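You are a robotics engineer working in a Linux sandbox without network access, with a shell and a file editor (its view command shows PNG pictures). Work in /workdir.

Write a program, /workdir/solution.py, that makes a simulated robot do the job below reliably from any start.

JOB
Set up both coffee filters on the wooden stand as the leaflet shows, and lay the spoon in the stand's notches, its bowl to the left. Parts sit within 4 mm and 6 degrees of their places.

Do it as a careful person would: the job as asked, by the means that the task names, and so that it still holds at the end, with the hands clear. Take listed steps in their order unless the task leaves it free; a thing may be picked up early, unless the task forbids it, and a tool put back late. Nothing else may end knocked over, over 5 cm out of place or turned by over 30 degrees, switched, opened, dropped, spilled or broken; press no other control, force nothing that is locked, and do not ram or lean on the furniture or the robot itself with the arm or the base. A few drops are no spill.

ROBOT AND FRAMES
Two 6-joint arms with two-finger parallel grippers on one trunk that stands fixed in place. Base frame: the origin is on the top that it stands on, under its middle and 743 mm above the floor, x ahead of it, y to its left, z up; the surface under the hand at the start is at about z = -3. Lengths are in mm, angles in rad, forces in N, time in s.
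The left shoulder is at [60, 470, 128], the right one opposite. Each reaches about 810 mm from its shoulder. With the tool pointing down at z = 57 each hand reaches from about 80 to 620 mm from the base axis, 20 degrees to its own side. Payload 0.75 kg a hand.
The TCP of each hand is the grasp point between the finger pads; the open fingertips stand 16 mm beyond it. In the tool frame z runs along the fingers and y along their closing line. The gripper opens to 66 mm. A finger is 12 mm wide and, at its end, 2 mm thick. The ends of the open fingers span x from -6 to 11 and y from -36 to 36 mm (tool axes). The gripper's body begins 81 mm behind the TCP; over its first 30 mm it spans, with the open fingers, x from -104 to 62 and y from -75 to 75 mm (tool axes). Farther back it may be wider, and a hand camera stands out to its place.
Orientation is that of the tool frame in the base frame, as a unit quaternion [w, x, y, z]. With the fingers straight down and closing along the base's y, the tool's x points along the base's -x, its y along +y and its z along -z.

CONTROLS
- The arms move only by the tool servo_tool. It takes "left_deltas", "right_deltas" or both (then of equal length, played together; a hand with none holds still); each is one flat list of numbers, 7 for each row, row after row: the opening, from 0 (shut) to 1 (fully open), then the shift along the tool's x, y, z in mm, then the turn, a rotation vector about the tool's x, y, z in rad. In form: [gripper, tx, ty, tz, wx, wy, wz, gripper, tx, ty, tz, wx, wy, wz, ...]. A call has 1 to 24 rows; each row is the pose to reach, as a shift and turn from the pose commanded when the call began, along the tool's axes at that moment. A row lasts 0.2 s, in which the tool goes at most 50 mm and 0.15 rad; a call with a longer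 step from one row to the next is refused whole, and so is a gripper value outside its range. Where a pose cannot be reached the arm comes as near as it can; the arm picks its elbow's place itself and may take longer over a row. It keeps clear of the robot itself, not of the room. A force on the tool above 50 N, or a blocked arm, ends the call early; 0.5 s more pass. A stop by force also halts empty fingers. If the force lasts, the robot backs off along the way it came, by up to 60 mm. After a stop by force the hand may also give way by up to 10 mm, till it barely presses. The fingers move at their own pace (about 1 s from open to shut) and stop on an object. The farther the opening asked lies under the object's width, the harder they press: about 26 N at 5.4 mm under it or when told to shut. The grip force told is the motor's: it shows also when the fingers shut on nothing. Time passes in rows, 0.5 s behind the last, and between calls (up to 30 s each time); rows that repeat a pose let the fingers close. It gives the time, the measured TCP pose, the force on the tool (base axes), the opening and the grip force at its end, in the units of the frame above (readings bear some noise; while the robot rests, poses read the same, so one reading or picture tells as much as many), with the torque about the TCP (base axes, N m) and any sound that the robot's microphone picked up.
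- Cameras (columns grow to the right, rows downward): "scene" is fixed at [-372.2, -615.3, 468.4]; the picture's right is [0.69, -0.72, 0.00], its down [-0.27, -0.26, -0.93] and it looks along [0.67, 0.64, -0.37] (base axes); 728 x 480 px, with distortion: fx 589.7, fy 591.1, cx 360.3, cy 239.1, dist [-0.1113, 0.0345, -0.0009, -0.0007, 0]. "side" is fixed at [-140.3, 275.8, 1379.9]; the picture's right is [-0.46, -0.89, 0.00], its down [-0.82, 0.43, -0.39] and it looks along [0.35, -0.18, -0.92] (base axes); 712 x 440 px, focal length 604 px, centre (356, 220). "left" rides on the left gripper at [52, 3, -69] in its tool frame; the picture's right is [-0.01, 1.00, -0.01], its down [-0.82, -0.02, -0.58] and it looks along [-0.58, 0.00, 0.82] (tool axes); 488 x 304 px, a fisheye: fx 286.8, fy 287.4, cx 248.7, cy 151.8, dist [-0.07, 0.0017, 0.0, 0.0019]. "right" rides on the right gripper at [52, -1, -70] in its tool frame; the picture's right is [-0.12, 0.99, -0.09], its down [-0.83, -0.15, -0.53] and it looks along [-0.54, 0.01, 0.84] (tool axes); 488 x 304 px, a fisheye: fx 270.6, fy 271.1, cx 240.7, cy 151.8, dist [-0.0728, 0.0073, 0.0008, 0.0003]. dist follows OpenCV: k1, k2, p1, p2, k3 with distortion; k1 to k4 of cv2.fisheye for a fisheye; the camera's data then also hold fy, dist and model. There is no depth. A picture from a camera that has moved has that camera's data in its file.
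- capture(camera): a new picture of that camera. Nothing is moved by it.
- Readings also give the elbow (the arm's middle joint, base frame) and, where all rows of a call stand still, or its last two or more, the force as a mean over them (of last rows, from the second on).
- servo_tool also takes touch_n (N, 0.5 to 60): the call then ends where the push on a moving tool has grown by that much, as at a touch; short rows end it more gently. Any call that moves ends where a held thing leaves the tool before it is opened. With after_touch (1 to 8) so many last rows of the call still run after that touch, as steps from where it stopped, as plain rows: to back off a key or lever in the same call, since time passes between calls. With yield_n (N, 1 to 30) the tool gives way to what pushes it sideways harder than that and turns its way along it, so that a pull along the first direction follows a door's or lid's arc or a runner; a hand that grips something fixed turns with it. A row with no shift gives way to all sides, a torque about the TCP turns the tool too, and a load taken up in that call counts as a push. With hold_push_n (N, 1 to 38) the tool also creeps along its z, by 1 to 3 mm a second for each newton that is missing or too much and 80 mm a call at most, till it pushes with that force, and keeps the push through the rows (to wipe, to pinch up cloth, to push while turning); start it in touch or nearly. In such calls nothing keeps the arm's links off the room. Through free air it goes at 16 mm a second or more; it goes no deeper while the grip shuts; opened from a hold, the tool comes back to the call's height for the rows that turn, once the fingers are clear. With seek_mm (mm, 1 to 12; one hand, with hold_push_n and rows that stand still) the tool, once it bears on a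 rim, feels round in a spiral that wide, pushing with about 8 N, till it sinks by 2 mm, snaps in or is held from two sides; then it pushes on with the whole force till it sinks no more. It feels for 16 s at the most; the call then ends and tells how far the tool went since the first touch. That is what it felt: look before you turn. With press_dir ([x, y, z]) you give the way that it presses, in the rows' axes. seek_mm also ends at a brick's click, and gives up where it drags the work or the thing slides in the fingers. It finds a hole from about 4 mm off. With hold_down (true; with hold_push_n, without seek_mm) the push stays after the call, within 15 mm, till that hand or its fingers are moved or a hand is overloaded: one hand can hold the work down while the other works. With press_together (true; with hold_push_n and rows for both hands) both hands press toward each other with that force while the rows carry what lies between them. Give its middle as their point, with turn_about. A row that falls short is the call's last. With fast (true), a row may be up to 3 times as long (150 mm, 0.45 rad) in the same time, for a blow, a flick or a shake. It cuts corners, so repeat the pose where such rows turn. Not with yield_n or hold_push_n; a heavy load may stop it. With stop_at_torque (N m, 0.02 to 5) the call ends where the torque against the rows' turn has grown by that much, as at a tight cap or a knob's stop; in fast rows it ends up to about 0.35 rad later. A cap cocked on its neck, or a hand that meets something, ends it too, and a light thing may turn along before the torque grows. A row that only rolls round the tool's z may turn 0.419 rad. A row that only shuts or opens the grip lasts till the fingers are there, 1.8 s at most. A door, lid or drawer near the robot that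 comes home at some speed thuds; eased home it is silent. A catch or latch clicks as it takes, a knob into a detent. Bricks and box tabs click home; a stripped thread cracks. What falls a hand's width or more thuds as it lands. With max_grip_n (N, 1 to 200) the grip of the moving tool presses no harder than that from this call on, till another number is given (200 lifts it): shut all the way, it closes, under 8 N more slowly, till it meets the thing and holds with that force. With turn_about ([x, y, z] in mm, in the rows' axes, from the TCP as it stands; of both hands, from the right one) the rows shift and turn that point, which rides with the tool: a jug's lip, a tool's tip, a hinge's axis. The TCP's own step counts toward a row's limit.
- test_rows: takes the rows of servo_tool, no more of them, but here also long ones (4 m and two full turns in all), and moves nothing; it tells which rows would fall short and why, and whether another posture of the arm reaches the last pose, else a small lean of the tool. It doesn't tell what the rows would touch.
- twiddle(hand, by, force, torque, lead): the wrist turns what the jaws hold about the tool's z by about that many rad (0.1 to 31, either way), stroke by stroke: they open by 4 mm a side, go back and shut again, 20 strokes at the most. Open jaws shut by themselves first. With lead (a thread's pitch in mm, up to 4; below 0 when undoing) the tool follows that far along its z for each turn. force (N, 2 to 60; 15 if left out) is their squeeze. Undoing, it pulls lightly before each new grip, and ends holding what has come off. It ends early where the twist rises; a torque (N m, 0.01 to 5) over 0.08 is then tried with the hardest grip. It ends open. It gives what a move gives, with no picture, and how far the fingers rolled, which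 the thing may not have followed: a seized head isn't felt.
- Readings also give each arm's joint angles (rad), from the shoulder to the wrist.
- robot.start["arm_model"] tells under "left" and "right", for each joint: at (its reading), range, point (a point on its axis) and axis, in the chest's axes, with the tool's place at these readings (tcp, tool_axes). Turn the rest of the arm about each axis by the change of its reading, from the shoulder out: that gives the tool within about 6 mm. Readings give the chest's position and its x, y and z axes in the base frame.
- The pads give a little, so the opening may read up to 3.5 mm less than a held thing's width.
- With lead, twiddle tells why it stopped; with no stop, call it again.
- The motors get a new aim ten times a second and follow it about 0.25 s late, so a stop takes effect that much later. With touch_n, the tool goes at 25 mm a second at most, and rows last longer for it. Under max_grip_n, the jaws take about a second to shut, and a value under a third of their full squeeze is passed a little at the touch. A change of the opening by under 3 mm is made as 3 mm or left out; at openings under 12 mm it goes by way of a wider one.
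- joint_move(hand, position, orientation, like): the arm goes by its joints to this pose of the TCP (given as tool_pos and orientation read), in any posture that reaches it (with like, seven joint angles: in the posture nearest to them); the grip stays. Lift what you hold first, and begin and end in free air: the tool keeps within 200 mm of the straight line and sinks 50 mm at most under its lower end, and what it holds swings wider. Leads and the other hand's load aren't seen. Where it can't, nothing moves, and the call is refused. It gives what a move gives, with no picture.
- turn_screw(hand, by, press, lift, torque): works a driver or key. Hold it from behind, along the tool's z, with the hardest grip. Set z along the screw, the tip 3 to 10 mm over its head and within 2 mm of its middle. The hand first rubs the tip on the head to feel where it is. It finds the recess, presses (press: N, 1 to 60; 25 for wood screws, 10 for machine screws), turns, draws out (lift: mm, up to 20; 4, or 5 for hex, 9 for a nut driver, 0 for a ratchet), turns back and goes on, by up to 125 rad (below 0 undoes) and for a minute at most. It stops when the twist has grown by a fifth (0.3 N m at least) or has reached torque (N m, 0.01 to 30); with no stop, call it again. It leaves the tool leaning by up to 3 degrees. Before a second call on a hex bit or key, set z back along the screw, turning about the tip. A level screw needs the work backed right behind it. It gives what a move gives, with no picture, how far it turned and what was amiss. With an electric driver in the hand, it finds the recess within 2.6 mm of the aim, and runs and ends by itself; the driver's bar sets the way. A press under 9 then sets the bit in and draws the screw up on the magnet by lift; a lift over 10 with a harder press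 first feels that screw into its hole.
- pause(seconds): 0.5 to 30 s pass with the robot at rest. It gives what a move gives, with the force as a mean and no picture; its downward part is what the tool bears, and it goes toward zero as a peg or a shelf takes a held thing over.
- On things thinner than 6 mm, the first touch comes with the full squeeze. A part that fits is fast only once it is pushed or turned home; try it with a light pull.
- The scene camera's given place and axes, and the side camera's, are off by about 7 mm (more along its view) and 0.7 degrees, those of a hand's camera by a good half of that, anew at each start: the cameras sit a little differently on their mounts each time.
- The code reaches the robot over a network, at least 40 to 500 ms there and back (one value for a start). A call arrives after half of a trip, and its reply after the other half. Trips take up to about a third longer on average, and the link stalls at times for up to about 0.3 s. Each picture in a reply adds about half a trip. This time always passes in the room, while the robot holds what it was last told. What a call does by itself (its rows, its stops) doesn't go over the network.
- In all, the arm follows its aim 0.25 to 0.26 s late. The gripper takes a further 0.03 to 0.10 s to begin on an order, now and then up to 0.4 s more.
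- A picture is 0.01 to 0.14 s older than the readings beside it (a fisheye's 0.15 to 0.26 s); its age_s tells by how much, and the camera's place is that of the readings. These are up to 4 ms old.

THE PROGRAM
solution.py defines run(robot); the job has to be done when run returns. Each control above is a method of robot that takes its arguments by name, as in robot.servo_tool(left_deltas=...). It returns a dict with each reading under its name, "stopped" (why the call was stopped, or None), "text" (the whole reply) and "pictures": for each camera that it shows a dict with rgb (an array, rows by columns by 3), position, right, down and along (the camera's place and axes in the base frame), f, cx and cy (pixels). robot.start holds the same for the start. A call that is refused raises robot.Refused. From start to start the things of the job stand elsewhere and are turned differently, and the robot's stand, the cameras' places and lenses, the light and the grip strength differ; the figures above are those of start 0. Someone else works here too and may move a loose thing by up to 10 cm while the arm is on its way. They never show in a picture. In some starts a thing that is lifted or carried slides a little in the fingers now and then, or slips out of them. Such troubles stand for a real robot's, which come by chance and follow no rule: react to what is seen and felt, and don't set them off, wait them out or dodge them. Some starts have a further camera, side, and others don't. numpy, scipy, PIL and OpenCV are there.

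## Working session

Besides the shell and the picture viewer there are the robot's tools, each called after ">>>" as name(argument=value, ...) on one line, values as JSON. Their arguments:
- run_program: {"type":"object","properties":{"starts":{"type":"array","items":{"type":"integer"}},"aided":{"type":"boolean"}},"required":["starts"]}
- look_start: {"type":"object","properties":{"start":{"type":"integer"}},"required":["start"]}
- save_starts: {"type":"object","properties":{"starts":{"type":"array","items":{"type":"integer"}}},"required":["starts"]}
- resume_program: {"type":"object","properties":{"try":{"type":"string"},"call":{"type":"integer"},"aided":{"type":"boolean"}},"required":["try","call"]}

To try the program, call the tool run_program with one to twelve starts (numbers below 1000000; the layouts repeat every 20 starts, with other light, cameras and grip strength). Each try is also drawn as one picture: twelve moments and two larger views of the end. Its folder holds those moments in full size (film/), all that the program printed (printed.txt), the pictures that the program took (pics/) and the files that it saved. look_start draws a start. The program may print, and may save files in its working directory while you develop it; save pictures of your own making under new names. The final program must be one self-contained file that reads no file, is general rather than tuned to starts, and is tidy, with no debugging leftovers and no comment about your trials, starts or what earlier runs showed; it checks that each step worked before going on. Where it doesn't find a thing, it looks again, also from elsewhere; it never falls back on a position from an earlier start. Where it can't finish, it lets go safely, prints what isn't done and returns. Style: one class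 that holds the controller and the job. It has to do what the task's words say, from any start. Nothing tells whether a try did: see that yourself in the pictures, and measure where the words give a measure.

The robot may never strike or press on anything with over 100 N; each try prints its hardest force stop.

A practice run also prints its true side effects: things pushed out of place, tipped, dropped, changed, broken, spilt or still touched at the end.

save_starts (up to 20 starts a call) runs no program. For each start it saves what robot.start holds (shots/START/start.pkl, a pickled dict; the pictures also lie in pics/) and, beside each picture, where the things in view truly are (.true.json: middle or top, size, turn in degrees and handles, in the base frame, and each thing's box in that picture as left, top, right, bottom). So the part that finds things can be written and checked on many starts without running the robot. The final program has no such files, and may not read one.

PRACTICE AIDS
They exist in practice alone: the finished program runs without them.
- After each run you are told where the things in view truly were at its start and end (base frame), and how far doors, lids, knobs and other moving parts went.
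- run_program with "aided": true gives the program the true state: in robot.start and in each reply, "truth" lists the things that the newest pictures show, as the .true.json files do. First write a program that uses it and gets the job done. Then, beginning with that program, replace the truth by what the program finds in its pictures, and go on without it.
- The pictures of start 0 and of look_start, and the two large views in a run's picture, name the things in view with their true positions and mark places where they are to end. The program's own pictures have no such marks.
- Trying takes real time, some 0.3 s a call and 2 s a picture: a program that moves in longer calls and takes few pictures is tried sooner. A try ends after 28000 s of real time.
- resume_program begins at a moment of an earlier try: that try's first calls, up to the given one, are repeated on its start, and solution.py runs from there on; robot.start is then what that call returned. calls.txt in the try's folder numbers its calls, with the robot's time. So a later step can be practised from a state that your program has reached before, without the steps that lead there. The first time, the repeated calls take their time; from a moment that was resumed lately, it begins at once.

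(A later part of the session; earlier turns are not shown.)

View /workdir/tmp/side_0.png

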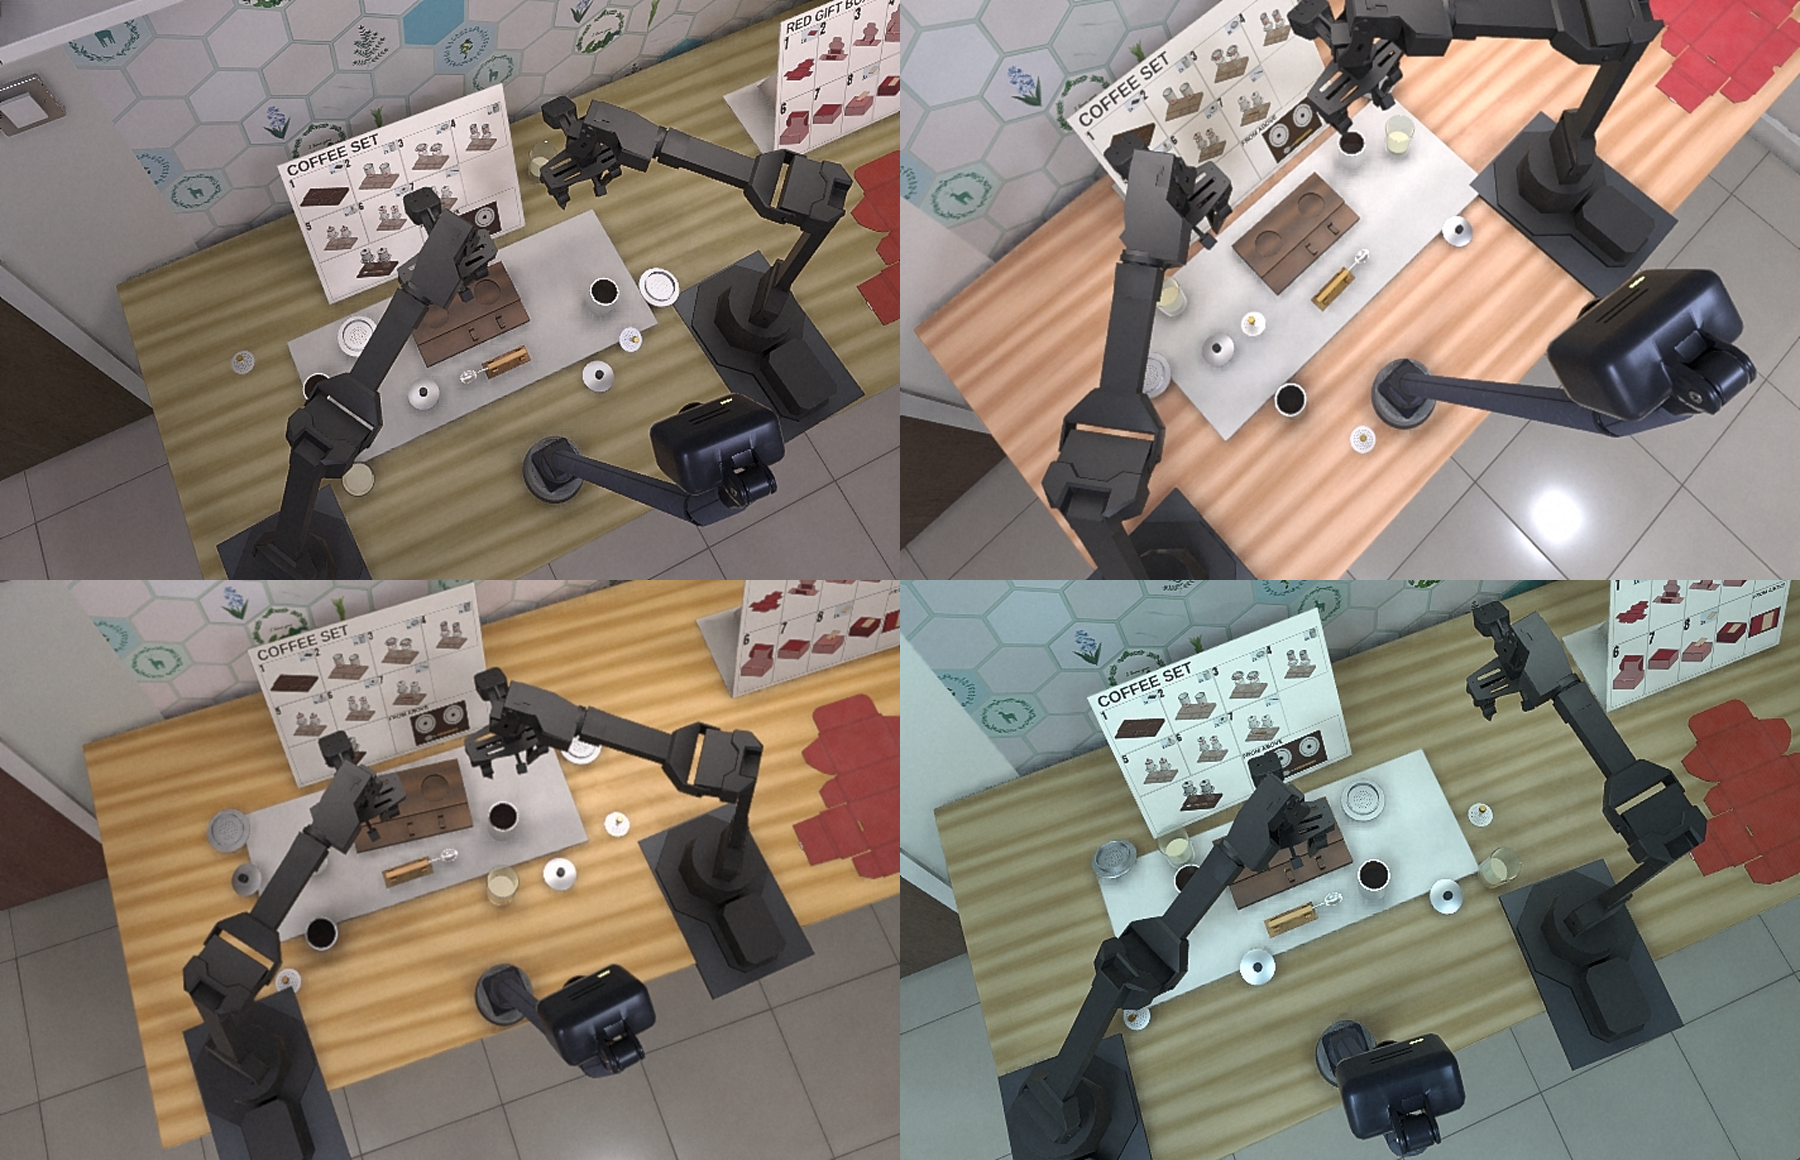

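View /workdir/tmp/scene_0.png

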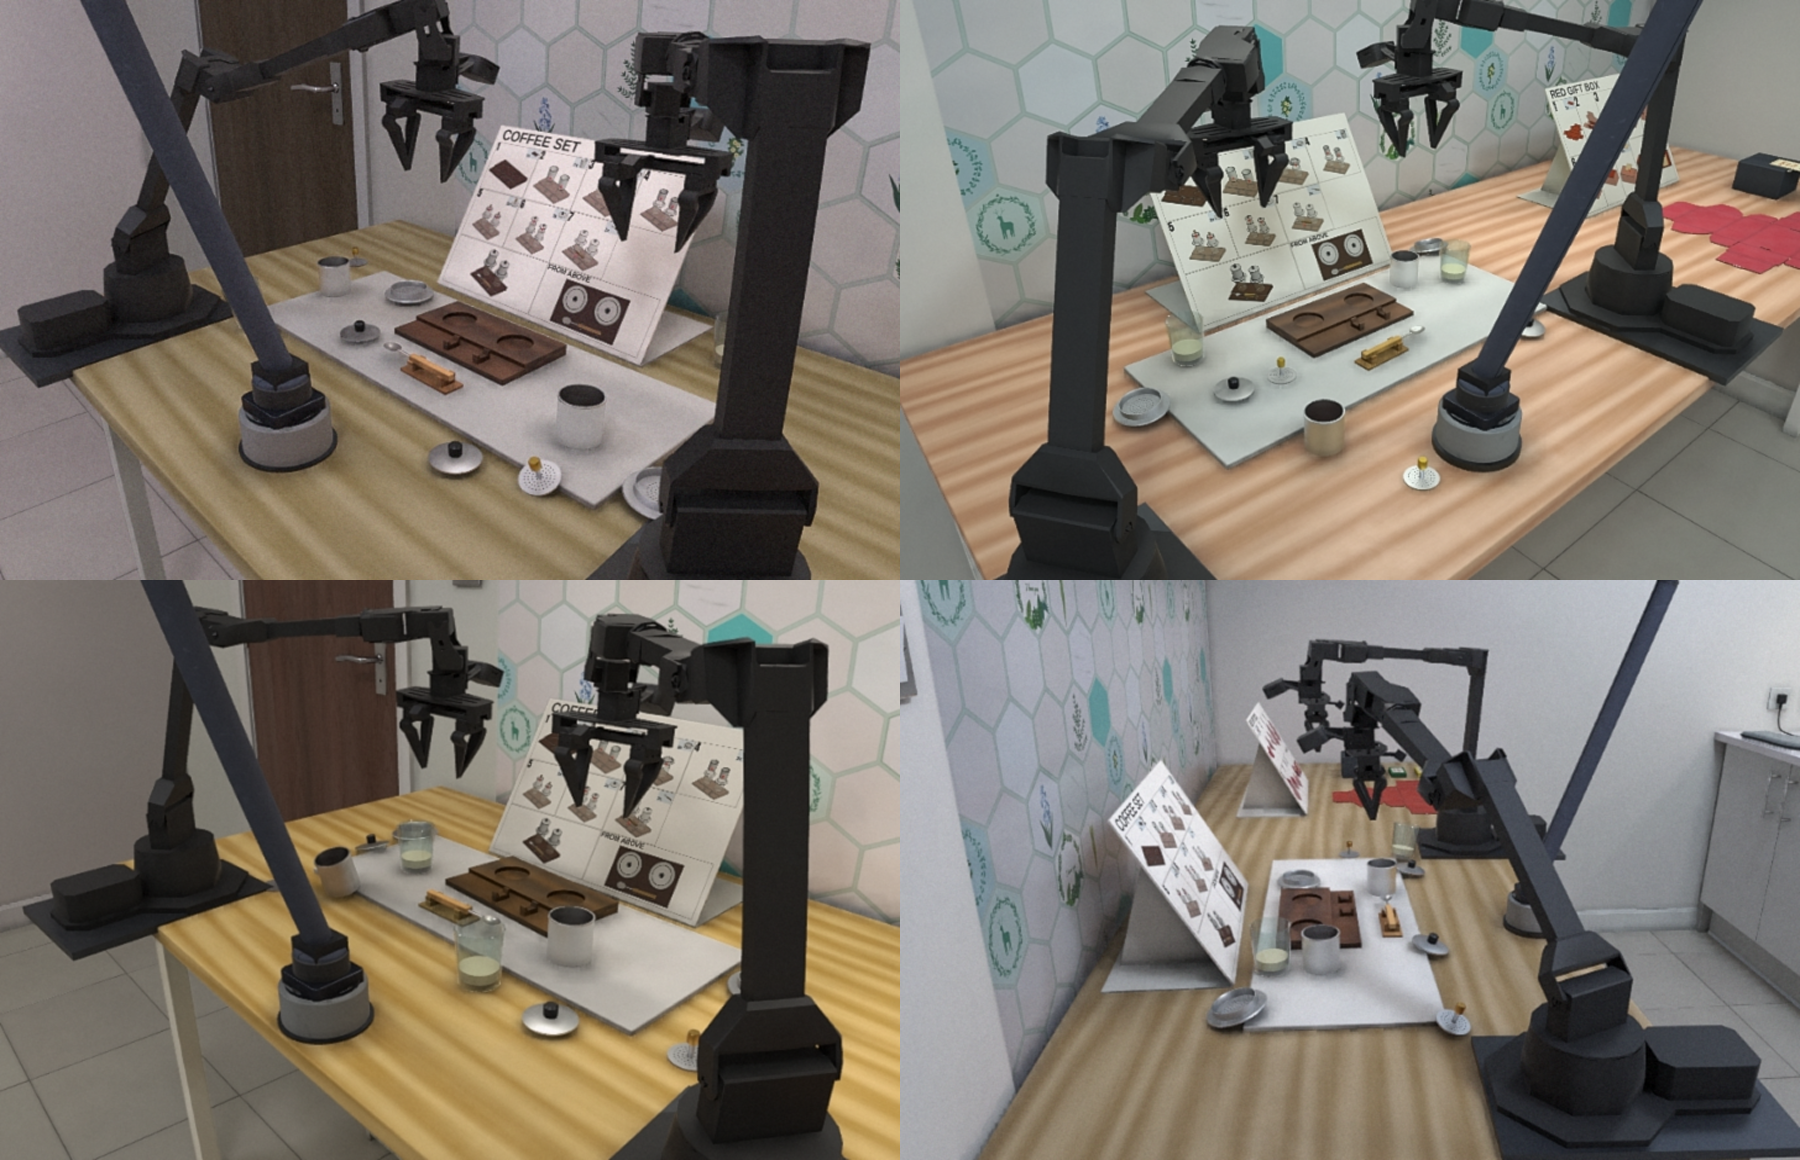

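```bash
cd /workdir; python3 -c "
import json
ab={'coffee glass':'G','coffee press disc':'D','filter cup':'C','filter lid':'L','filter plate':'P','coffee spoon':'sp','wooden coffee stand':'ST','coffee set leaflet':'leaf','white board':'B'}
for s in range(20):
    T={}
    for c in ['side','scene','left','right']:
        for t in json.load(open(f'shots/{s}/pics/000_{c}.true.json'))['things']:
            T[(t['name'],tuple(t['centre']))]=t
    o=[]
    for k in sorted(T):
        t=T[k]
        if t['name']=='spoon rest':continue
        n=ab.get(t['name'],t['name'])
        o.append(f\"{n}({t['centre'][0]:.0f},{t['centre'][1]:.0f}\"+(f\" t{t['tilt']}\" if t['tilt'] else '')+(f\" y{t['yaw']:.0f}\" if len(n)>1 else '')+(f\" L{t['size'][0]:.0f}\" if n=='ST' else '')+(f\" {t['foot_top_z']}\" if n=='B' else '')+')')
    print(s,' '.join(o))
"
```

```text
0 G(145,312 t14) G(523,-280) D(128,-249 t22) D(442,418) leaf(545,9 y-95) sp(208,7 y-94) C(222,-236) C(311,311) L(104,-159) L(226,145) P(195,-356 t4) P(380,204) B(286,7 [-3.0, 7.0]) ST(324,5 y-93 L216)
1 G(315,-325) G(395,168) D(0,99) D(267,96) leaf(545,-102 y-92) sp(211,-71 y90) C(124,141) C(363,-249) L(122,-280 t6) L(278,168) P(333,278 t6) P(436,-397 t16) B(290,-70 [-10.0, 0.0]) ST(330,-71 y-92 L205)
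2 G(180,-71) G(371,246) D(177,368) D(214,-340) leaf(608,10 y-94) sp(280,54 y86) C(230,274 t16) C(295,-122) L(166,-191) L(387,381 t15) P(393,-342) P(495,383 t3) B(360,41 [-3.0, 6.0]) ST(404,35 y-99 L236)
3 G(206,-370 t13) G(441,177) D(182,331 t19) D(329,-394) leaf(608,17 y-85) sp(257,-11 y93) C(264,-146) C(367,169) L(192,102 t19) L(198,-269 t12) P(428,-186) P(477,298 t16) B(344,-6 [-10.0, 0.0]) ST(380,-6 y-87 L233)
4 G(186,206) G(249,-199) D(31,-219 t14) D(80,139) leaf(455,14 y-95) sp(112,-4 y-101) C(131,-186) C(272,270) L(31,246) L(57,-319) P(201,361) P(221,-329) B(189,-26 [-4.0, 5.0]) ST(236,-31 y-97 L227)
5 G(336,243) G(351,-489) D(128,-76) D(329,-297) leaf(549,-39 y-89) sp(215,-25 y80) C(237,220) C(268,-212) L(183,-264) L(254,324 t16) P(403,330 t14) P(439,-339 t21) B(291,-17 [-7.0, 3.0]) ST(333,-26 y-85 L207)
6 G(221,128) G(352,-260) D(120,-224) D(352,107) leaf(561,-39 y-87) sp(231,-53 y100) C(157,-330) C(260,317) L(166,296) L(269,-430) P(399,-410 t3) P(439,257 t17) B(312,-55 [-4.0, 5.0]) ST(353,-46 y-89 L229)
7 G(363,273) G(508,-320) D(128,112) D(164,-30 t16) leaf(577,-36 y-93) sp(240,24 y86) C(216,-326 t18) C(256,397) L(223,308) L(314,-317) P(157,-174 t18) P(467,289) B(319,8 [-9.0, 1.0]) ST(367,3 y-93 L230)Traceback (most recent call last):
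  File "<string>", line 14, in <module>
    o.append(f"{n}({t['centre'][0]:.0f},{t['centre'][1]:.0f}"+(f" t{t['tilt']}" if t['tilt'] else '')+(f" y{t['yaw']:.0f}" if len(n)>1 else '')+(f" L{t['size'][0]:.0f}" if n=='ST' else '')+(f" {t['foot_top_z']}" if n=='B' else '')+')')
                                                                                   ~^^^^^^^^
KeyError: 'tilt'
```

>>> save_starts(starts=[20,21,22,23,24,25,26,27,28,29,30,31,32,33,34,35,36,37,38,39])

```text
shots/20: start.pkl, pics/000_scene.true.json, pics/000_right.true.json, pics/000_left.true.json, pics/000_side.true.json
shots/21: start.pkl, pics/000_scene.true.json, pics/000_right.true.json, pics/000_left.true.json, pics/000_side.true.json
shots/22: start.pkl, pics/000_scene.true.json, pics/000_right.true.json, pics/000_left.true.json, pics/000_side.true.json
shots/23: start.pkl, pics/000_scene.true.json, pics/000_right.true.json, pics/000_left.true.json, pics/000_side.true.json
shots/24: start.pkl, pics/000_scene.true.json, pics/000_right.true.json, pics/000_left.true.json, pics/000_side.true.json
shots/25: start.pkl, pics/000_scene.true.json, pics/000_right.true.json, pics/000_left.true.json, pics/000_side.true.json
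shots/26: start.pkl, pics/000_scene.true.json, pics/000_right.true.json, pics/000_left.true.json, pics/000_side.true.json
shots/27: start.pkl, pics/000_scene.true.json, pics/000_right.true.json, pics/000_left.true.json, pics/000_side.true.json
shots/28: start.pkl, pics/000_scene.true.json, pics/000_right.true.json, pics/000_left.true.json, pics/000_side.true.json
shots/29: start.pkl, pics/000_scene.true.json, pics/000_right.true.json, pics/000_left.true.json, pics/000_side.true.json
shots/30: start.pkl, pics/000_scene.true.json, pics/000_right.true.json, pics/000_left.true.json, pics/000_side.true.json
shots/31: start.pkl, pics/000_scene.true.json, pics/000_right.true.json, pics/000_left.true.json, pics/000_side.true.json
shots/32: start.pkl, pics/000_scene.true.json, pics/000_right.true.json, pics/000_left.true.json, pics/000_side.true.json
shots/33: start.pkl, pics/000_scene.true.json, pics/000_right.true.json, pics/000_left.true.json, pics/000_side.true.json
shots/34: start.pkl, pics/000_scene.true.json, pics/000_right.true.json, pics/000_left.true.json, pics/000_side.true.json
shots/35: start.pkl, pics/000_scene.true.json, pics/000_right.true.json, pics/000_left.true.json, pics/000_side.true.json
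shots/36: start.pkl, pics/000_scene.true.json, pics/000_right.true.json, pics/000_left.true.json, pics/000_side.true.json
shots/37: start.pkl, pics/000_scene.true.json, pics/000_right.true.json, pics/000_left.true.json, pics/000_side.true.json
shots/38: start.pkl, pics/000_scene.true.json, pics/000_right.true.json, pics/000_left.true.json, pics/000_side.true.json
shots/39: start.pkl, pics/000_scene.true.json, pics/000_right.true.json, pics/000_left.true.json, pics/000_side.true.json
```

```bash
cd /workdir; cat > tmp/lay.py <<'E'
import json,sys
ab={'coffee glass':'G','coffee press disc':'D','filter cup':'C','filter lid':'L','filter plate':'P','coffee spoon':'sp','wooden coffee stand':'ST','coffee set leaflet':'leaf','white board':'B'}
for s in map(int,sys.argv[1:]):
    T={}
    for c in ['side','scene','left','right']:
        for t in json.load(open(f'shots/{s}/pics/000_{c}.true.json'))['things']:
            T[(t['name'],tuple(t['centre']))]=t
    o=[]
    for k in sorted(T):
        t=T[k]
        if t['name']=='spoon rest':continue
        n=ab.get(t['name'],t['name'])
        o.append(f"{n}({t['centre'][0]:.0f},{t['centre'][1]:.0f}"+(f" t{t['tilt']}" if t.get('tilt') else '')+(f" y{t['yaw']:.0f}" if len(n)>1 else '')+(f" L{t['size'][0]:.0f}" if n=='ST' else '')+(f" {t['foot_top_z']}" if n=='B' else '')+')')
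    print(s,' '.join(o))
E
python3 tmp/lay.py 8 9 10 11 12 13 14 15 16 17 18 19 20 21 22
```

```text
Traceback (most recent call last):
  File "/workdir/tmp/lay.py", line 13, in <module>
    o.append(f"{n}({t['centre'][0]:.0f},{t['centre'][1]:.0f}"+(f" t{t['tilt']}" if t.get('tilt') else '')+(f" y{t['yaw']:.0f}" if len(n)>1 else '')+(f" L{t['size'][0]:.0f}" if n=='ST' else '')+(f" {t['foot_top_z']}" if n=='B' else '')+')')
                                                                                                                ~^^^^^^^
KeyError: 'yaw'
```

View /workdir/tmp/side_8.png

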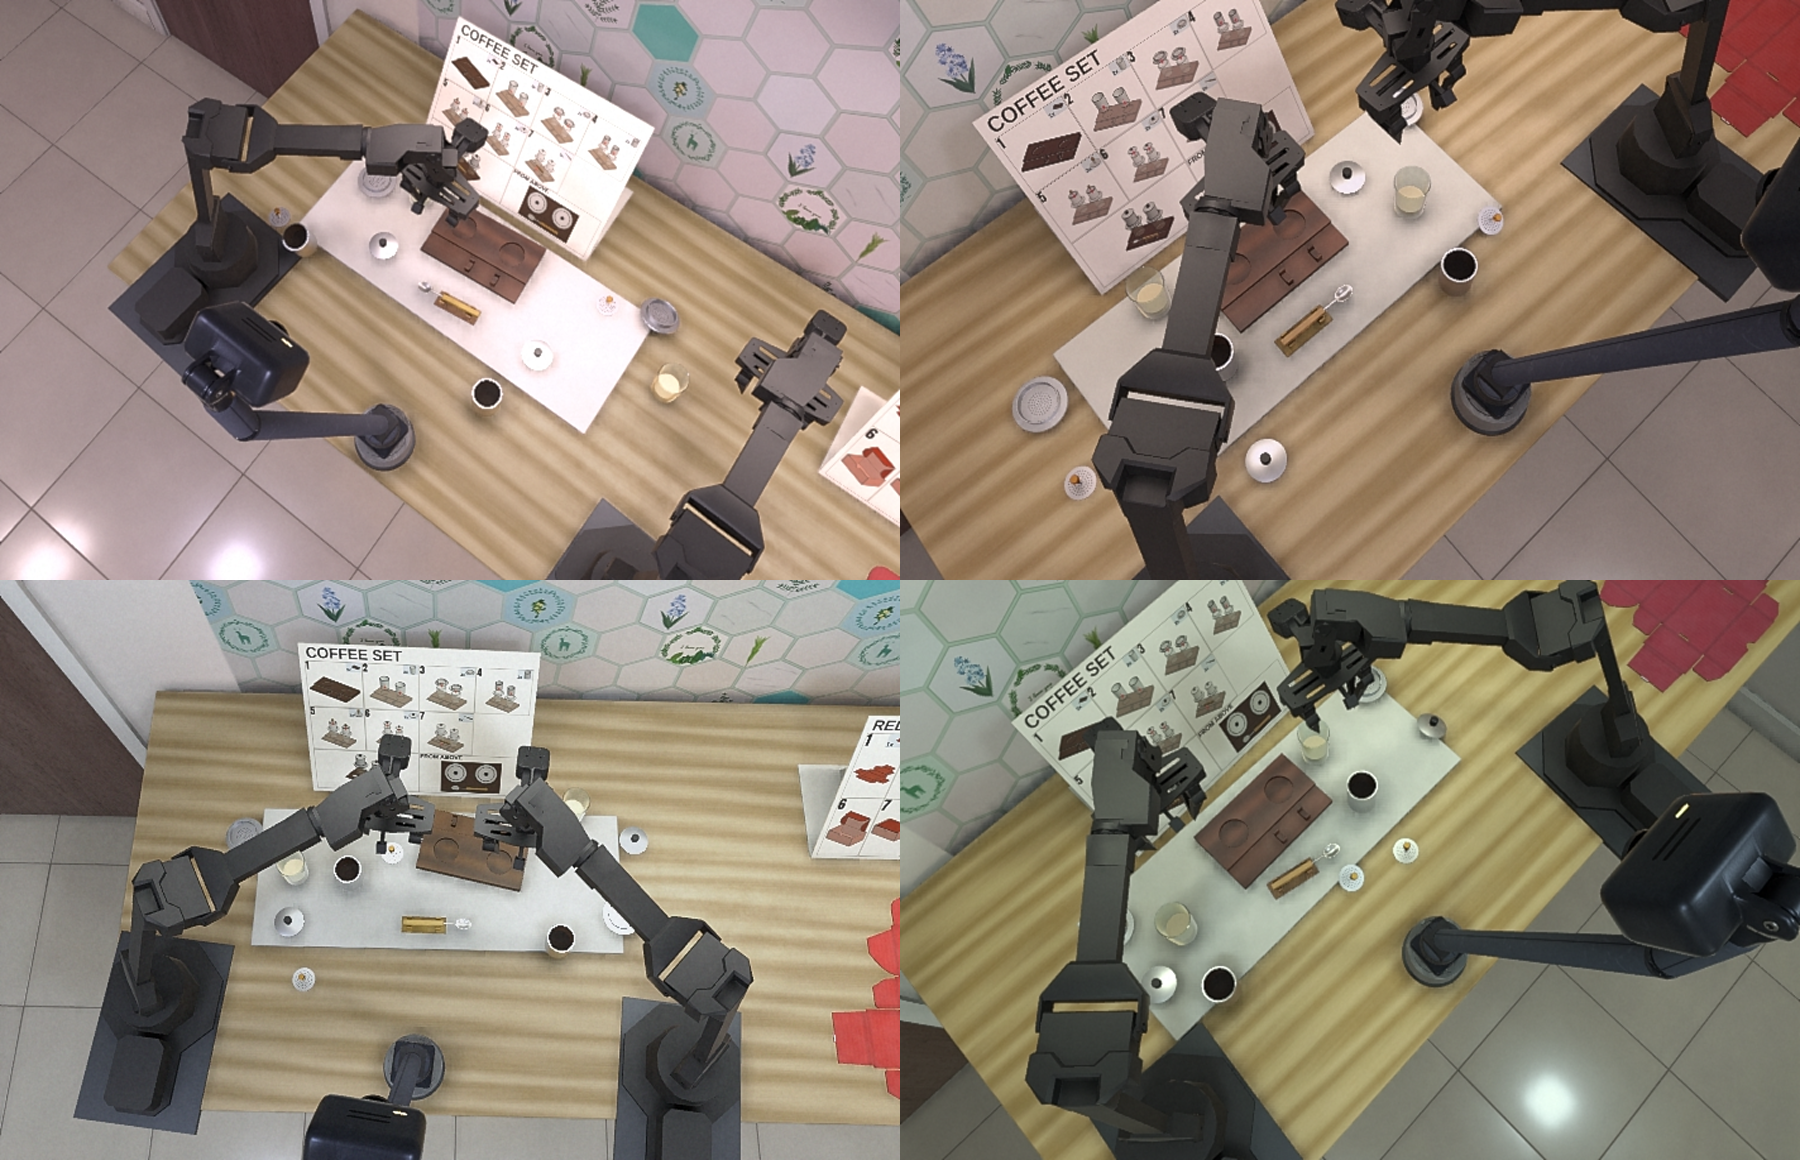

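```bash
cd /workdir; sed -i "s/t\['yaw'\]/t.get('yaw',0)/" tmp/lay.py; python3 tmp/lay.py 8 9 10 11 12 13 14 15 16 17 18 19 20 21 22 30
```

```text
8 G(399,-344) G(411,260) D(195,460) D(464,-168) leaf(595,133 y-86) sp(270,73 y-79) C(169,-100) C(177,376 t15) L(279,248) L(296,-123) P(380,354) P(509,-260 t20) red gift box left lid wing(281,-763 y0) B(348,78 [-8.0, 1.0]) ST(398,88 y-82 L217)
9 G(283,-129) G(436,256) D(172,-201 t25) D(312,488) leaf(591,90 y-93) sp(250,100 y86) C(152,-93) C(300,246) L(155,287) L(385,-92) P(417,-244) P(436,465) B(331,88 [-5.0, 4.0]) ST(370,87 y-93 L212)
10 G(314,271) G(497,-241) D(124,223) D(376,95) leaf(597,69 y-85) sp(250,-9 y96) C(243,-235) C(318,167) L(220,267) L(462,-367) P(313,-352) P(373,386 t4) B(339,0 [-4.0, 6.0]) ST(402,-61 y84 L203)
11 G(304,298) G(406,-77) D(162,-82) D(183,24 t16) leaf(582,87 y-83) sp(248,75 y82) C(181,302) C(283,-83) L(257,380) L(305,-279 t21) P(386,388) P(451,-240) B(327,77 [-5.0, 4.0]) ST(365,75 y-84 L218)
12 G(105,241) G(315,-267) D(220,-7 t20) D(301,318) leaf(599,179 y-84) sp(282,132 y111) C(383,316) C(449,-258) L(234,413) L(392,-137) P(218,-144 t4) P(406,499 t4) B(352,136 [-4.0, 5.0]) ST(398,78 y92 L220)
13 G(15,-138) G(314,219) D(119,341) D(193,-264) leaf(527,75 y-84) sp(193,29 y84) C(78,201) C(251,-349) L(217,261) L(261,-188) P(246,372 t21) P(456,-283 t15) B(274,41 [-6.0, 3.0]) ST(313,45 y-85 L229)
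14 G(-9,115) G(168,-144) D(55,-105) D(93,94) leaf(501,-17 y-83) sp(162,-14 y78) C(157,-253) C(195,185) L(174,266) L(237,-374 t16) P(278,365 t5) P(362,-269) B(241,-10 [-5.0, 5.0]) ST(280,5 y-84 L217)
15 G(108,-153) G(319,168) D(190,104) D(233,188) leaf(577,-41 y-83) sp(241,-37 y82) C(166,-57 t12) C(247,-165) L(252,-323) L(285,303) P(394,-376) P(449,316 t14) B(319,-35 [-9.0, 0.0]) ST(357,-47 y-88 L237)
16 G(108,-320) G(393,283) D(190,-69 t16) D(334,-319 t21) leaf(616,16 y-94) sp(270,36 y74) C(156,-202) C(197,303) L(315,-156) L(537,304) P(424,413 t3) P(452,-265) B(347,36 [-3.0, 6.0]) ST(392,33 y-100 L236)
17 G(351,193) G(413,-156) D(78,285) D(204,-209 t19) leaf(609,-6 y-87) sp(260,-5 y-82) C(264,196) C(318,-236) L(156,194) L(226,-303) P(295,306) P(400,-347 t18) B(338,7 [-2.0, 7.0]) ST(379,13 y-90 L215)
18 G(266,244) G(403,-183) D(309,-219) D(479,376) leaf(600,-65 y-94) sp(258,-39 y80) C(171,-247 t18) C(309,135) L(168,-345 t19) L(191,290 t5) P(422,-337) P(473,276) B(331,-36 [0.0, 9.0]) ST(365,-33 y-89 L203)
19 G(53,138) G(306,-176) D(30,-105) D(129,-108) leaf(515,-18 y-91) sp(176,-3 y89) C(168,-227) C(360,193) L(152,-327) L(167,368) P(294,-318) P(403,326 t18) B(266,-13 [-6.0, 3.0]) ST(305,-14 y-91 L209)
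20 G(142,311 t13) G(523,-280) D(128,-249 t22) D(442,418) leaf(545,9 y-95) sp(208,7 y-94) C(222,-236) C(311,311) L(104,-159) L(226,145) P(194,-358 t4) P(380,204) B(286,7 [-3.0, 7.0]) ST(324,5 y-93 L216)
21 G(315,-325) G(395,168) D(0,99) D(267,96) leaf(545,-102 y-92) sp(211,-71 y90) C(124,141) C(363,-249) L(115,-280) L(278,168) P(333,278 t6) P(436,-397 t16) B(290,-70 [-10.0, 0.0]) ST(330,-71 y-92 L205)
22 G(180,-71) G(371,246) D(177,368) D(214,-340) leaf(608,10 y-94) sp(280,54 y86) C(229,274 t16) C(295,-122) L(166,-191) L(388,381 t15) P(393,-342) P(495,383 t4) B(360,41 [-3.0, 6.0]) ST(404,35 y-99 L236)
30 G(314,271) G(497,-241) D(124,223) D(376,95) leaf(597,69 y-85) sp(250,-9 y96) C(243,-235) C(318,167) L(220,267) L(462,-367) P(313,-352) P(373,386 t4) B(339,0 [-4.0, 6.0]) ST(402,-61 y84 L203)
```

>>> look_start(start=10)

```text
clock: 0.0
left_tool_pos: [340.5, 90.0, 217.0]
left_orientation: [-0.005, 0.003, 1.0, 0.006]
left_ft_force: [0.0, 1.2, 0.3]
left_moment: [-0.02, -0.05, -0.01]
left_gripper_width: 66.0
left_grip_force: 0.0
left_joint angles: [0.934, 0.426, 0.0, 1.012, 0.002, 1.721, 0.929]
left_elbow: [166.1, 327.0, 376.9]
right_tool_pos: [323.6, -139.2, 259.4]
right_orientation: [-0.005, -0.003, 1.0, -0.007]
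right_ft_force: [-0.2, 0.0, -0.5]
right_moment: [-0.01, 0.02, 0.0]
right_gripper_width: 66.0
right_grip_force: 0.2
right_joint angles: [0.897, 0.25, 0.0, 1.138, 0.0, 1.773, 0.892]
right_elbow: [142.0, -367.0, 404.0]
chest position: [0.1, 0.0, 128.1]
chest axes: [[1.0, 0.0, 0.0], [0.0, 1.0, 0.0], [0.0, 0.0, 1.0]]
pictures: runs/003_start10/pics/000_scene.png, runs/003_start10/pics/000_right.png, runs/003_start10/pics/000_left.png, runs/003_start10/pics/000_side.png
```

View /workdir/runs/003_start10/pics/000_side.png

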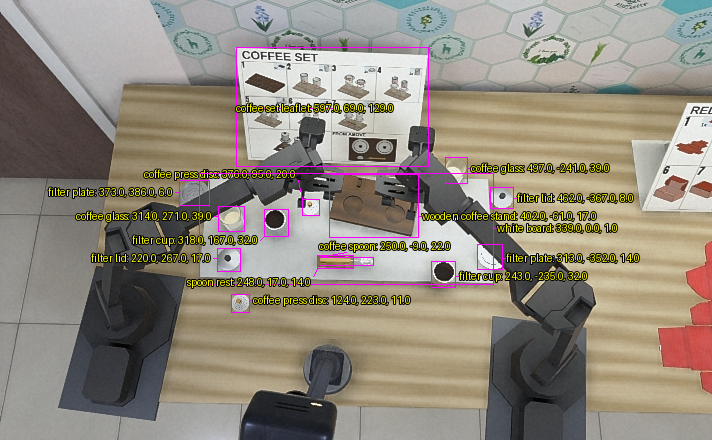

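```bash
cd /workdir; ls runs/003_start10 runs/003_start10/pics; cat shots/10/pics/000_side.true.json | head -c 900
```

```text
runs/003_start10:
pics

runs/003_start10/pics:
000_left.json
000_left.png
000_right.json
000_right.png
000_scene.json
000_scene.png
000_side.json
000_side.png
{"time_s": 0.0, "things": [{"name": "wooden coffee stand", "centre": [402.0, -61.0, 17.0], "size": [203.0, 120.0, 22.0], "yaw": 84.0, "tilt": 0, "foot_top_z": [6.0, 28.0], "box": [329, 174, 418, 237]}, {"name": "coffee glass", "centre": [314.0, 271.0, 39.0], "size": [54.0, 52.0, 67.0], "yaw": 175.0, "tilt": 0, "foot_top_z": [6.0, 72.0], "box": [218, 206, 244, 231]}, {"name": "filter plate", "centre": [373.0, 386.0, 6.0], "size": [76.0, 76.0, 18.0], "yaw": -34.0, "tilt": 4, "foot_top_z": [-6.0, 19.0], "box": [179, 180, 209, 205]}, {"name": "filter cup", "centre": [318.0, 167.0, 32.0], "size": [50.0, 49.0, 52.0], "yaw": -17.0, "tilt": 0, "foot_top_z": [6.0, 57.0], "box": [264, 209, 288, 236]}, {"name": "coffee press disc", "centre": [124.0, 223.0, 11.0], "size": [42.0, 42.0, 30.0], "yaw": 69.0, "tilt": 0, "foot_top_z": [-4.0, 26.0], "box": [231, 294, 249, 312]}, {"name": "filter lid", "cen
```

```bash
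cd /workdir; mkdir -p dev; cat > dev/base0.py <<'E'
import numpy as np, pickle, time
from scipy.spatial.transform import Rotation as Rot
def quat(q): return Rot.from_quat([q[1],q[2],q[3],q[0]]).as_matrix()
DOWN=np.diag([-1.,1,-1])
def ori(yaw=0,pitch=0):
    # pitch>0: fingers lean toward the camera's side (camera looks more straight down)
    return Rot.from_euler('z',yaw,degrees=True).as_matrix()@DOWN@Rot.from_euler('y',pitch,degrees=True).as_matrix()
class X:
    def __init__(s,robot):
        s.r=robot; s.last=robot.start; s.log=[]
        s.p={h:np.array(s.last[h+'_tool_pos'],float) for h in('left','right')}
        s.R={h:quat(s.last[h+'_orientation']) for h in('left','right')}
        s.g={'left':1.,'right':1.}
    def go(s,h,p=None,R=None,g=None,step=40,hold=0,**kw):
        p=s.p[h] if p is None else np.array(p,float); R=s.R[h] if R is None else R; g=s.g[h] if g is None else g
        p0,R0=s.p[h],s.R[h]; w=Rot.from_matrix(R0.T@R).as_rotvec()
        n=max(1,int(np.ceil(max(np.linalg.norm(p-p0)/step,np.linalg.norm(w)/0.13))))
        P=[(p0+(p-p0)*k/n,R0@Rot.from_rotvec(w*k/n).as_matrix()) for k in range(1,n+1)]
        P+=[P[-1]]*hold
        for i in range(0,len(P),24):
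            rows=[]
            for a,b in P[i:i+24]:
                rows+=[g,*(s.R[h].T@(a-s.p[h])),*Rot.from_matrix(s.R[h].T@b).as_rotvec()]
            s.last=s.r.servo_tool(**{h+'_deltas':[float(v) for v in rows]},**kw)
            s.p[h],s.R[h],s.g[h]=a,b,g
            if s.last['stopped']: print('STOP',s.last['text']);break
        L=s.last
        print(h,'cmd',p.round(1),'err',(np.array(L[h+'_tool_pos'])-p).round(1),np.degrees(Rot.from_matrix(quat(L[h+'_orientation'])@R.T).as_rotvec()).round(2),'F',L[h+'_ft_force'],'w',L[h+'_gripper_width'],'t',L['clock'],list(L['pictures']))
        return L
    def cap(s,c,tag=''):
        r=s.r.capture(camera=c); s.log.append((c,tag,r)); return r
    def save(s): pickle.dump(s.log,open('log.pkl','wb'))
E
cat > dev/e1.py <<'E'
def run(robot):
    x=X(robot)
    r=x.go('left',[250,300,265]); print(r['text']); print(r.keys())
    x.go('right',[330,-60,200],ori(0,-25)); r=x.cap('right'); print(r['text']); print(r.keys()); print(r.get('truth'))
    x.go('right',[380,-80,110],ori(0,-15)); x.cap('right')
    x.go('right',[420,80,230],ori(0,-25)); x.cap('right')
    x.go('right',[420,-90,230],ori(0,-25)); x.cap('right')
    x.go('right',[250,0,130],ori(0,0)); x.cap('right')
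    x.go('right',[230,-20,60],ori(0,0)); x.cap('right')
    x.go('right',[170,0,70],ori(0,0)); x.cap('right')
    x.go('right',[170,-100,130],ori(0,0))
    x.go('right',[200,-236,100],ori(0,0)); x.cap('right')
    x.go('right',[104,-200,70],ori(90,0)); x.cap('right')
    x.go('right',[128,-280,70],ori(90,0)); x.cap('right')
    x.go('right',[250,-280,150],ori(0,0))
    x.go('right',[490,-280,110],ori(0,0)); x.cap('right')
    x.go('right',[460,-280,60],ori(0,-35)); x.cap('right')
    x.go('left',[340,204,70],ori(0,0)); x.cap('left')
    x.go('left',[315,204,45],ori(0,-35)); x.cap('left')
    x.save()
E
cat dev/base0.py dev/e1.py > solution.py
```

```text
(no output)
```

>>> run_program(starts=[0], aided=true)

```text
start 0: the program ran to its end; ended at 31 s after 31 calls; force stops 0; side effects: none; picture: runs/004_start0/film.png
truly, at the start (base frame, mm): wooden coffee stand middle [324.0, 5.0, 19.0], turned -93.0 degrees; coffee glass middle [145.0, 312.0, 37.0], turned -16.0 degrees; filter plate middle [380.0, 204.0, 16.0], turned 145.0 degrees; filter cup middle [311.0, 311.0, 34.0], turned 113.0 degrees; coffee press disc middle [442.0, 418.0, 13.0], turned -1.0 degrees; filter lid middle [226.0, 145.0, 19.0], turned -26.0 degrees; coffee glass middle [523.0, -280.0, 32.0], turned -49.0 degrees; filter plate middle [195.0, -356.0, 8.0], turned -16.0 degrees; filter cup middle [222.0, -236.0, 34.0], turned -4.0 degrees; coffee press disc middle [128.0, -249.0, 20.0], turned 174.0 degrees; filter lid middle [104.0, -159.0, 9.0], turned -45.0 degrees; coffee spoon middle [208.0, 7.0, 24.0], turned -94.0 degrees; white board middle [286.0, 7.0, 2.0], turned -93.0 degrees; spoon rest middle [206.0, -20.0, 16.0], turned -94.0 degrees; coffee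 set leaflet middle [545.0, 9.0, 130.0], turned -95.0 degrees
truly, at the end (base frame, mm): wooden coffee stand middle [324.0, 5.0, 19.0], turned -93.0 degrees; coffee glass middle [145.0, 312.0, 37.0], turned -16.0 degrees; filter plate middle [380.0, 204.0, 16.0], turned 145.0 degrees; filter cup middle [311.0, 311.0, 34.0], turned 113.0 degrees; coffee press disc middle [442.0, 418.0, 13.0], turned -1.0 degrees; filter lid middle [226.0, 145.0, 19.0], turned -26.0 degrees; coffee glass middle [523.0, -280.0, 32.0], turned -49.0 degrees; filter plate middle [195.0, -356.0, 8.0], turned -16.0 degrees; filter cup middle [222.0, -236.0, 34.0], turned -4.0 degrees; coffee press disc middle [128.0, -249.0, 20.0], turned 174.0 degrees; filter lid middle [104.0, -159.0, 9.0], turned -45.0 degrees; coffee spoon middle [140.0, 4.0, 20.0], turned -93.0 degrees; white board middle [286.0, 7.0, 2.0], turned -93.0 degrees; coffee set leaflet middle [545.0, 9.0, 130.0], turned -95.0 degrees; spoon rest middle [144.0, -24.0, 13.0], turned -93.0 degrees
truly, parts that move: red gift box left inner wall turns from 90 (shut) to 0 (open) degrees: -0 at the start, -0 to -0 on the way, -0 at the end; red gift box left wall top turns from 90 (shut) to 0 (open) degrees: -0 at the start, -0 to -0 on the way, -0 at the end
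], 'yaw': -4.0, 'tilt': 0, 'foot_top_z': [7.0, 62.0]}, {'name': 'coffee press disc', 'centre': [128.0, -249.0, 20.0], 'size': [44.0, 44.0, 31.0], 'yaw': 174.0, 'tilt': 22, 'foot_top_z': [-4.0, 43.0]}, {'name': 'filter lid', 'centre': [104.0, -159.0, 9.0], 'size': [58.0, 58.0, 25.0], 'yaw': -45.0, 'tilt': 0, 'foot_top_z': [-3.0, 22.0]}, {'name': 'coffee spoon', 'centre': [208.0, 7.0, 24.0], 'size': [133.0, 21.0, 10.0], 'yaw': -94.0, 'tilt': 0, 'foot_top_z': [20.0, 29.0]}, {'name': 'white board', 'centre': [286.0, 7.0, 2.0], 'size': [662.0, 264.0, 10.0], 'yaw': -93.0, 'tilt': 0, 'foot_top_z': [-3.0, 7.0]}, {'name': 'spoon rest', 'centre': [206.0, -20.0, 16.0], 'size': [88.0, 31.0, 19.0], 'yaw': -94.0, 'tilt': 0, 'foot_top_z': [7.0, 25.0]}, {'name': 'coffee set leaflet', 'centre': [545.0, 9.0, 130.0], 'size': [420.0, 193.0, 265.0], 'yaw': -95.0, 'tilt': 0, 'foot_top_z': [-3.0, 262.0]}]
right cmd [380. -80. 110.] err [ 1.8 -0.6  6.3] [ 0.13 -0.63 -0.1 ] F [0.7, 0.9, 5.3] w 66.0 t 4.9 []
right cmd [420.  80. 230.] err [-17.5 -65.4 -52. ] [-0.7   4.27 -0.04] F [-1.8, -4.9, 0.1] w 66.0 t 6.5 []
right cmd [420. -90. 230.] err [-13.6 -63.7 -54.2] [-0.96  4.61 -0.45] F [10.4, 11.3, 2.7] w 66.0 t 8.4 []
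right cmd [250.   0. 130.] err [-20.7 -65.  -33.8] [0.23 3.09 0.23] F [-2.0, -4.6, 1.0] w 66.0 t 10.3 []
right cmd [230. -20.  60.] err [-19.4 -57.5 -17.3] [1.72 2.86 0.  ] F [2.1, -0.3, 25.6] w 64.6 t 11.4 []
right cmd [170.   0.  70.] err [-13.  -61.1 -26.5] [ 1.26  2.75 -1.15] F [2.3, -0.1, 8.2] w 66.0 t 12.6 []
right cmd [ 170. -100.  130.] err [-21.3 -61.9 -34.9] [-0.23  3.55 -0.23] F [2.7, 9.3, -2.7] w 66.0 t 13.9 []
right cmd [ 200. -236.  100.] err [-23.9 -61.  -32.2] [-0.11  3.9  -0.11] F [4.5, 7.1, -0.1] w 66.0 t 15.3 []
right cmd [ 104. -200.   70.] err [-24.2 -63.  -25.8] [0.24 3.16 0.  ] F [0.5, 0.9, 4.6] w 66.0 t 18.7 []
right cmd [ 128. -280.   70.] err [-27.9 -52.9 -26.7] [0.49 3.41 0.08] F [2.6, 7.4, -2.3] w 66.0 t 20.0 []
right cmd [ 250. -280.  150.] err [-25.5 -59.1 -39. ] [0.23 3.9  0.34] F [-5.9, -2.8, -3.4] w 66.0 t 23.5 []
right cmd [ 490. -280.  110.] err [-29.5 -56.4 -50.7] [ 0.34  4.36 -0.11] F [-11.7, -5.1, -0.4] w 66.0 t 25.5 []
right cmd [ 460. -280.   60.] err [-28.3 -54.7 -43.2] [0.55 3.06 0.17] F [-6.6, -1.2, 17.5] w 64.9 t 27.5 []
left cmd [340. 204.  70.] err [-1.5 -0.1  5.5] [ 0.    0.34 -0.34] F [-5.8, 6.9, 2.0] w 66.0 t 29.5 []
left cmd [315. 204.  45.] err [ 0.3 -0.3 -0.4] [-0.13  0.56  0.8 ] F [3.1, -7.7, -2.3] w 66.0 t 31.2 []
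```

```bash
cd /workdir; ls runs/004_start0 runs/004_start0/pics | head -70; head -c 3000 runs/004_start0/printed.txt; echo; head -8 runs/004_start0/calls.txt | cut -c1-300
cat > dev/mont.py <<'E'
import sys,cv2,numpy as np
def mont(ims,out,cols=3,sc=1.0):
    ims=[cv2.resize(i,None,fx=sc,fy=sc,interpolation=cv2.INTER_CUBIC) for i in ims]
    H=max(i.shape[0] for i in ims);W=max(i.shape[1] for i in ims)
    rows=(len(ims)+cols-1)//cols
    M=np.zeros((rows*H,cols*W,3),np.uint8)
    for k,i in enumerate(ims): M[k//cols*H:k//cols*H+i.shape[0],k%cols*W:k%cols*W+i.shape[1]]=i
    cv2.imwrite(out,M)
if __name__=='__main__':
    mont([cv2.imread(f) for f in sys.argv[3:]],'/workdir/tmp/m.png',int(sys.argv[1]),float(sys.argv[2]))
E
python3 dev/mont.py 3 1.2 $(ls runs/004_start0/pics/*.png | grep -v 000_)
```

```text
runs/004_start0:
calls.txt
film
film.png
log.pkl
pics
printed.txt
solution.py

runs/004_start0/pics:
000_left.json
000_left.png
000_right.json
000_right.png
000_scene.json
000_scene.png
000_side.json
000_side.png
003_right.json
003_right.png
005_right.json
005_right.png
008_right.json
008_right.png
010_right.json
010_right.png
012_right.json
012_right.png
014_right.json
014_right.png
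017_right.json
017_right.png
020_right.json
020_right.png
023_right.json
023_right.png
025_right.json
025_right.png
029_right.json
029_right.png
031_right.json
031_right.png
033_left.json
033_left.png
036_left.json
036_left.png
left cmd [250. 300. 265.] err [ 1.4 -1.1 -3. ] [-0.57  0.23  0.12] F [6.1, -5.9, 5.1] w 66.0 t 2.0 []
clock: 2.0
left_tool_pos: [251.4, 298.9, 262.0]
left_orientation: [-0.005, 0.002, 1.0, 0.002]
left_ft_force: [6.1, -5.9, 5.1]
left_moment: [0.06, 0.06, 0.03]
left_gripper_width: 66.0
left_grip_force: 0.0
left_joint angles: [0.726, -0.326, 0.0, 1.796, 0.003, 1.682, 0.723]
left_elbow: [30.1, 496.1, 431.1]
right_tool_pos: [348.6, -228.5, 218.9]
right_orientation: [-0.005, -0.002, 1.0, -0.005]
right_ft_force: [-0.8, 0.3, -0.5]
right_moment: [0.0, -0.02, -0.02]
right_gripper_width: 66.0
right_grip_force: 0.1
right_joint angles: [0.696, 0.066, 0.0, 1.518, 0.0, 1.571, 0.691]
right_elbow: [121.0, -419.0, 423.0]
left joints allow a turn about the tool's z of: [3.665, -2.269]
chest position: [0.0, 0.0, 128.0]
chest axes: [[1.0, 0.0, 0.0], [0.0, 1.0, 0.0], [0.0, 0.0, 1.0]]
dict_keys(['stopped', 'text', 'clock', 'left_tool_pos', 'left_orientation', 'left_ft_force', 'left_moment', 'left_gripper_width', 'left_grip_force', 'left_joint angles', 'left_elbow', 'right_tool_pos', 'right_orientation', 'right_ft_force', 'right_moment', 'right_gripper_width', 'right_grip_force', 'right_joint angles', 'right_elbow', "left joints allow a turn about the tool's z of", 'chest position', 'chest axes', 'truth', 'pictures'])
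right cmd [330. -60. 200.] err [-1.9 -0.1  0.3] [-0.41  0.51  0.26] F [-5.4, -11.2, -3.4] w 66.0 t 3.6 []
taken
dict_keys(['stopped', 'text', 'taken', 'truth', 'pictures'])
[{'name': 'wooden coffee stand', 'centre': [324.0, 5.0, 19.0], 'size': [216.0, 128.0, 24.0], 'yaw': -93.0, 'tilt': 0, 'foot_top_z': [7.0, 30.0]}, {'name': 'coffee glass', 'centre': [145.0, 312.0, 37.0], 'size': [57.0, 55.0, 71.0], 'yaw': -16.0, 'tilt': 14, 'foot_top_z': [-6.0, 79.0]}, {'name': 'filter plate', 'centre': [380.0, 204.0, 16.0], 'size': [80.0, 80.0, 19.0], 'yaw': 145.0, 'tilt': 0, 'foot_top_z': [7.0, 25.0]}, {'name': 'filter cup', 'centre': [311.0, 311.0, 34.0], 'size': [53.0, 52.0, 55.0], 'yaw': 113.0, 'tilt': 0, 'foot_top_z': [7.0, 62.0]}, {'name': 'coffee press disc', 'centre': [442.0, 418.0, 13.0], 'size': [44.0, 44.0, 31.0], 'yaw': -1.0, 'tilt': 0, 'foot_top_z': [-3.0, 28.0]}, {'name': 'filter lid', 'centre': [226.0, 145.0, 19.0], 'size': [58.0, 58.0, 25.0], 'yaw': -26.0, 'tilt': 0, 'foot_top_z': [7.0, 31.0]}, {'name': 'coffee glass', 'centre': [523.0, -280.0, 32.0], 'size': [57.0, 55.0, 71.0], 'yaw': -49.0, 'tilt': 0, 'foot_top_z': [-3.0, 68.0]}, {'name': 'filter plate', 'centre': [195.0, -356.0, 8.0], 'size': [80.0, 80.0, 19.0], 'yaw': -16.0, 'tilt': 4, 'foot_top_z': [-5.0, 20.0]}, {'name': 'filter cup', 'centre': [222.0, -236.0, 34.0], 'size': [53.0, 52.0, 55.0], 'yaw': -4.0, 'tilt': 0, 'foot_top_z': [7.0, 62.0]}, {'name': 'coffee press disc', 'centre': [128.0, -249.0, 20.0], 'size': [44.0, 44.0, 31.0], 'yaw': 174.0, 'tilt': 22, 'foot_top_z': [-4.0, 43.0]}, {'name': 'filter lid', 'centre': [104.0, -159.0, 9.0], 'size': [58.0, 58.0, 25.0], 'yaw': -45.0, 'tilt': 0, 'fo
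1 2.0 s servo_tool
2 3.6 s servo_tool
3 3.7 s capture
4 4.9 s servo_tool
5 5.0 s capture
6 6.5 s servo_tool
7 6.6 s capture
8 8.4 s servo_tool
```

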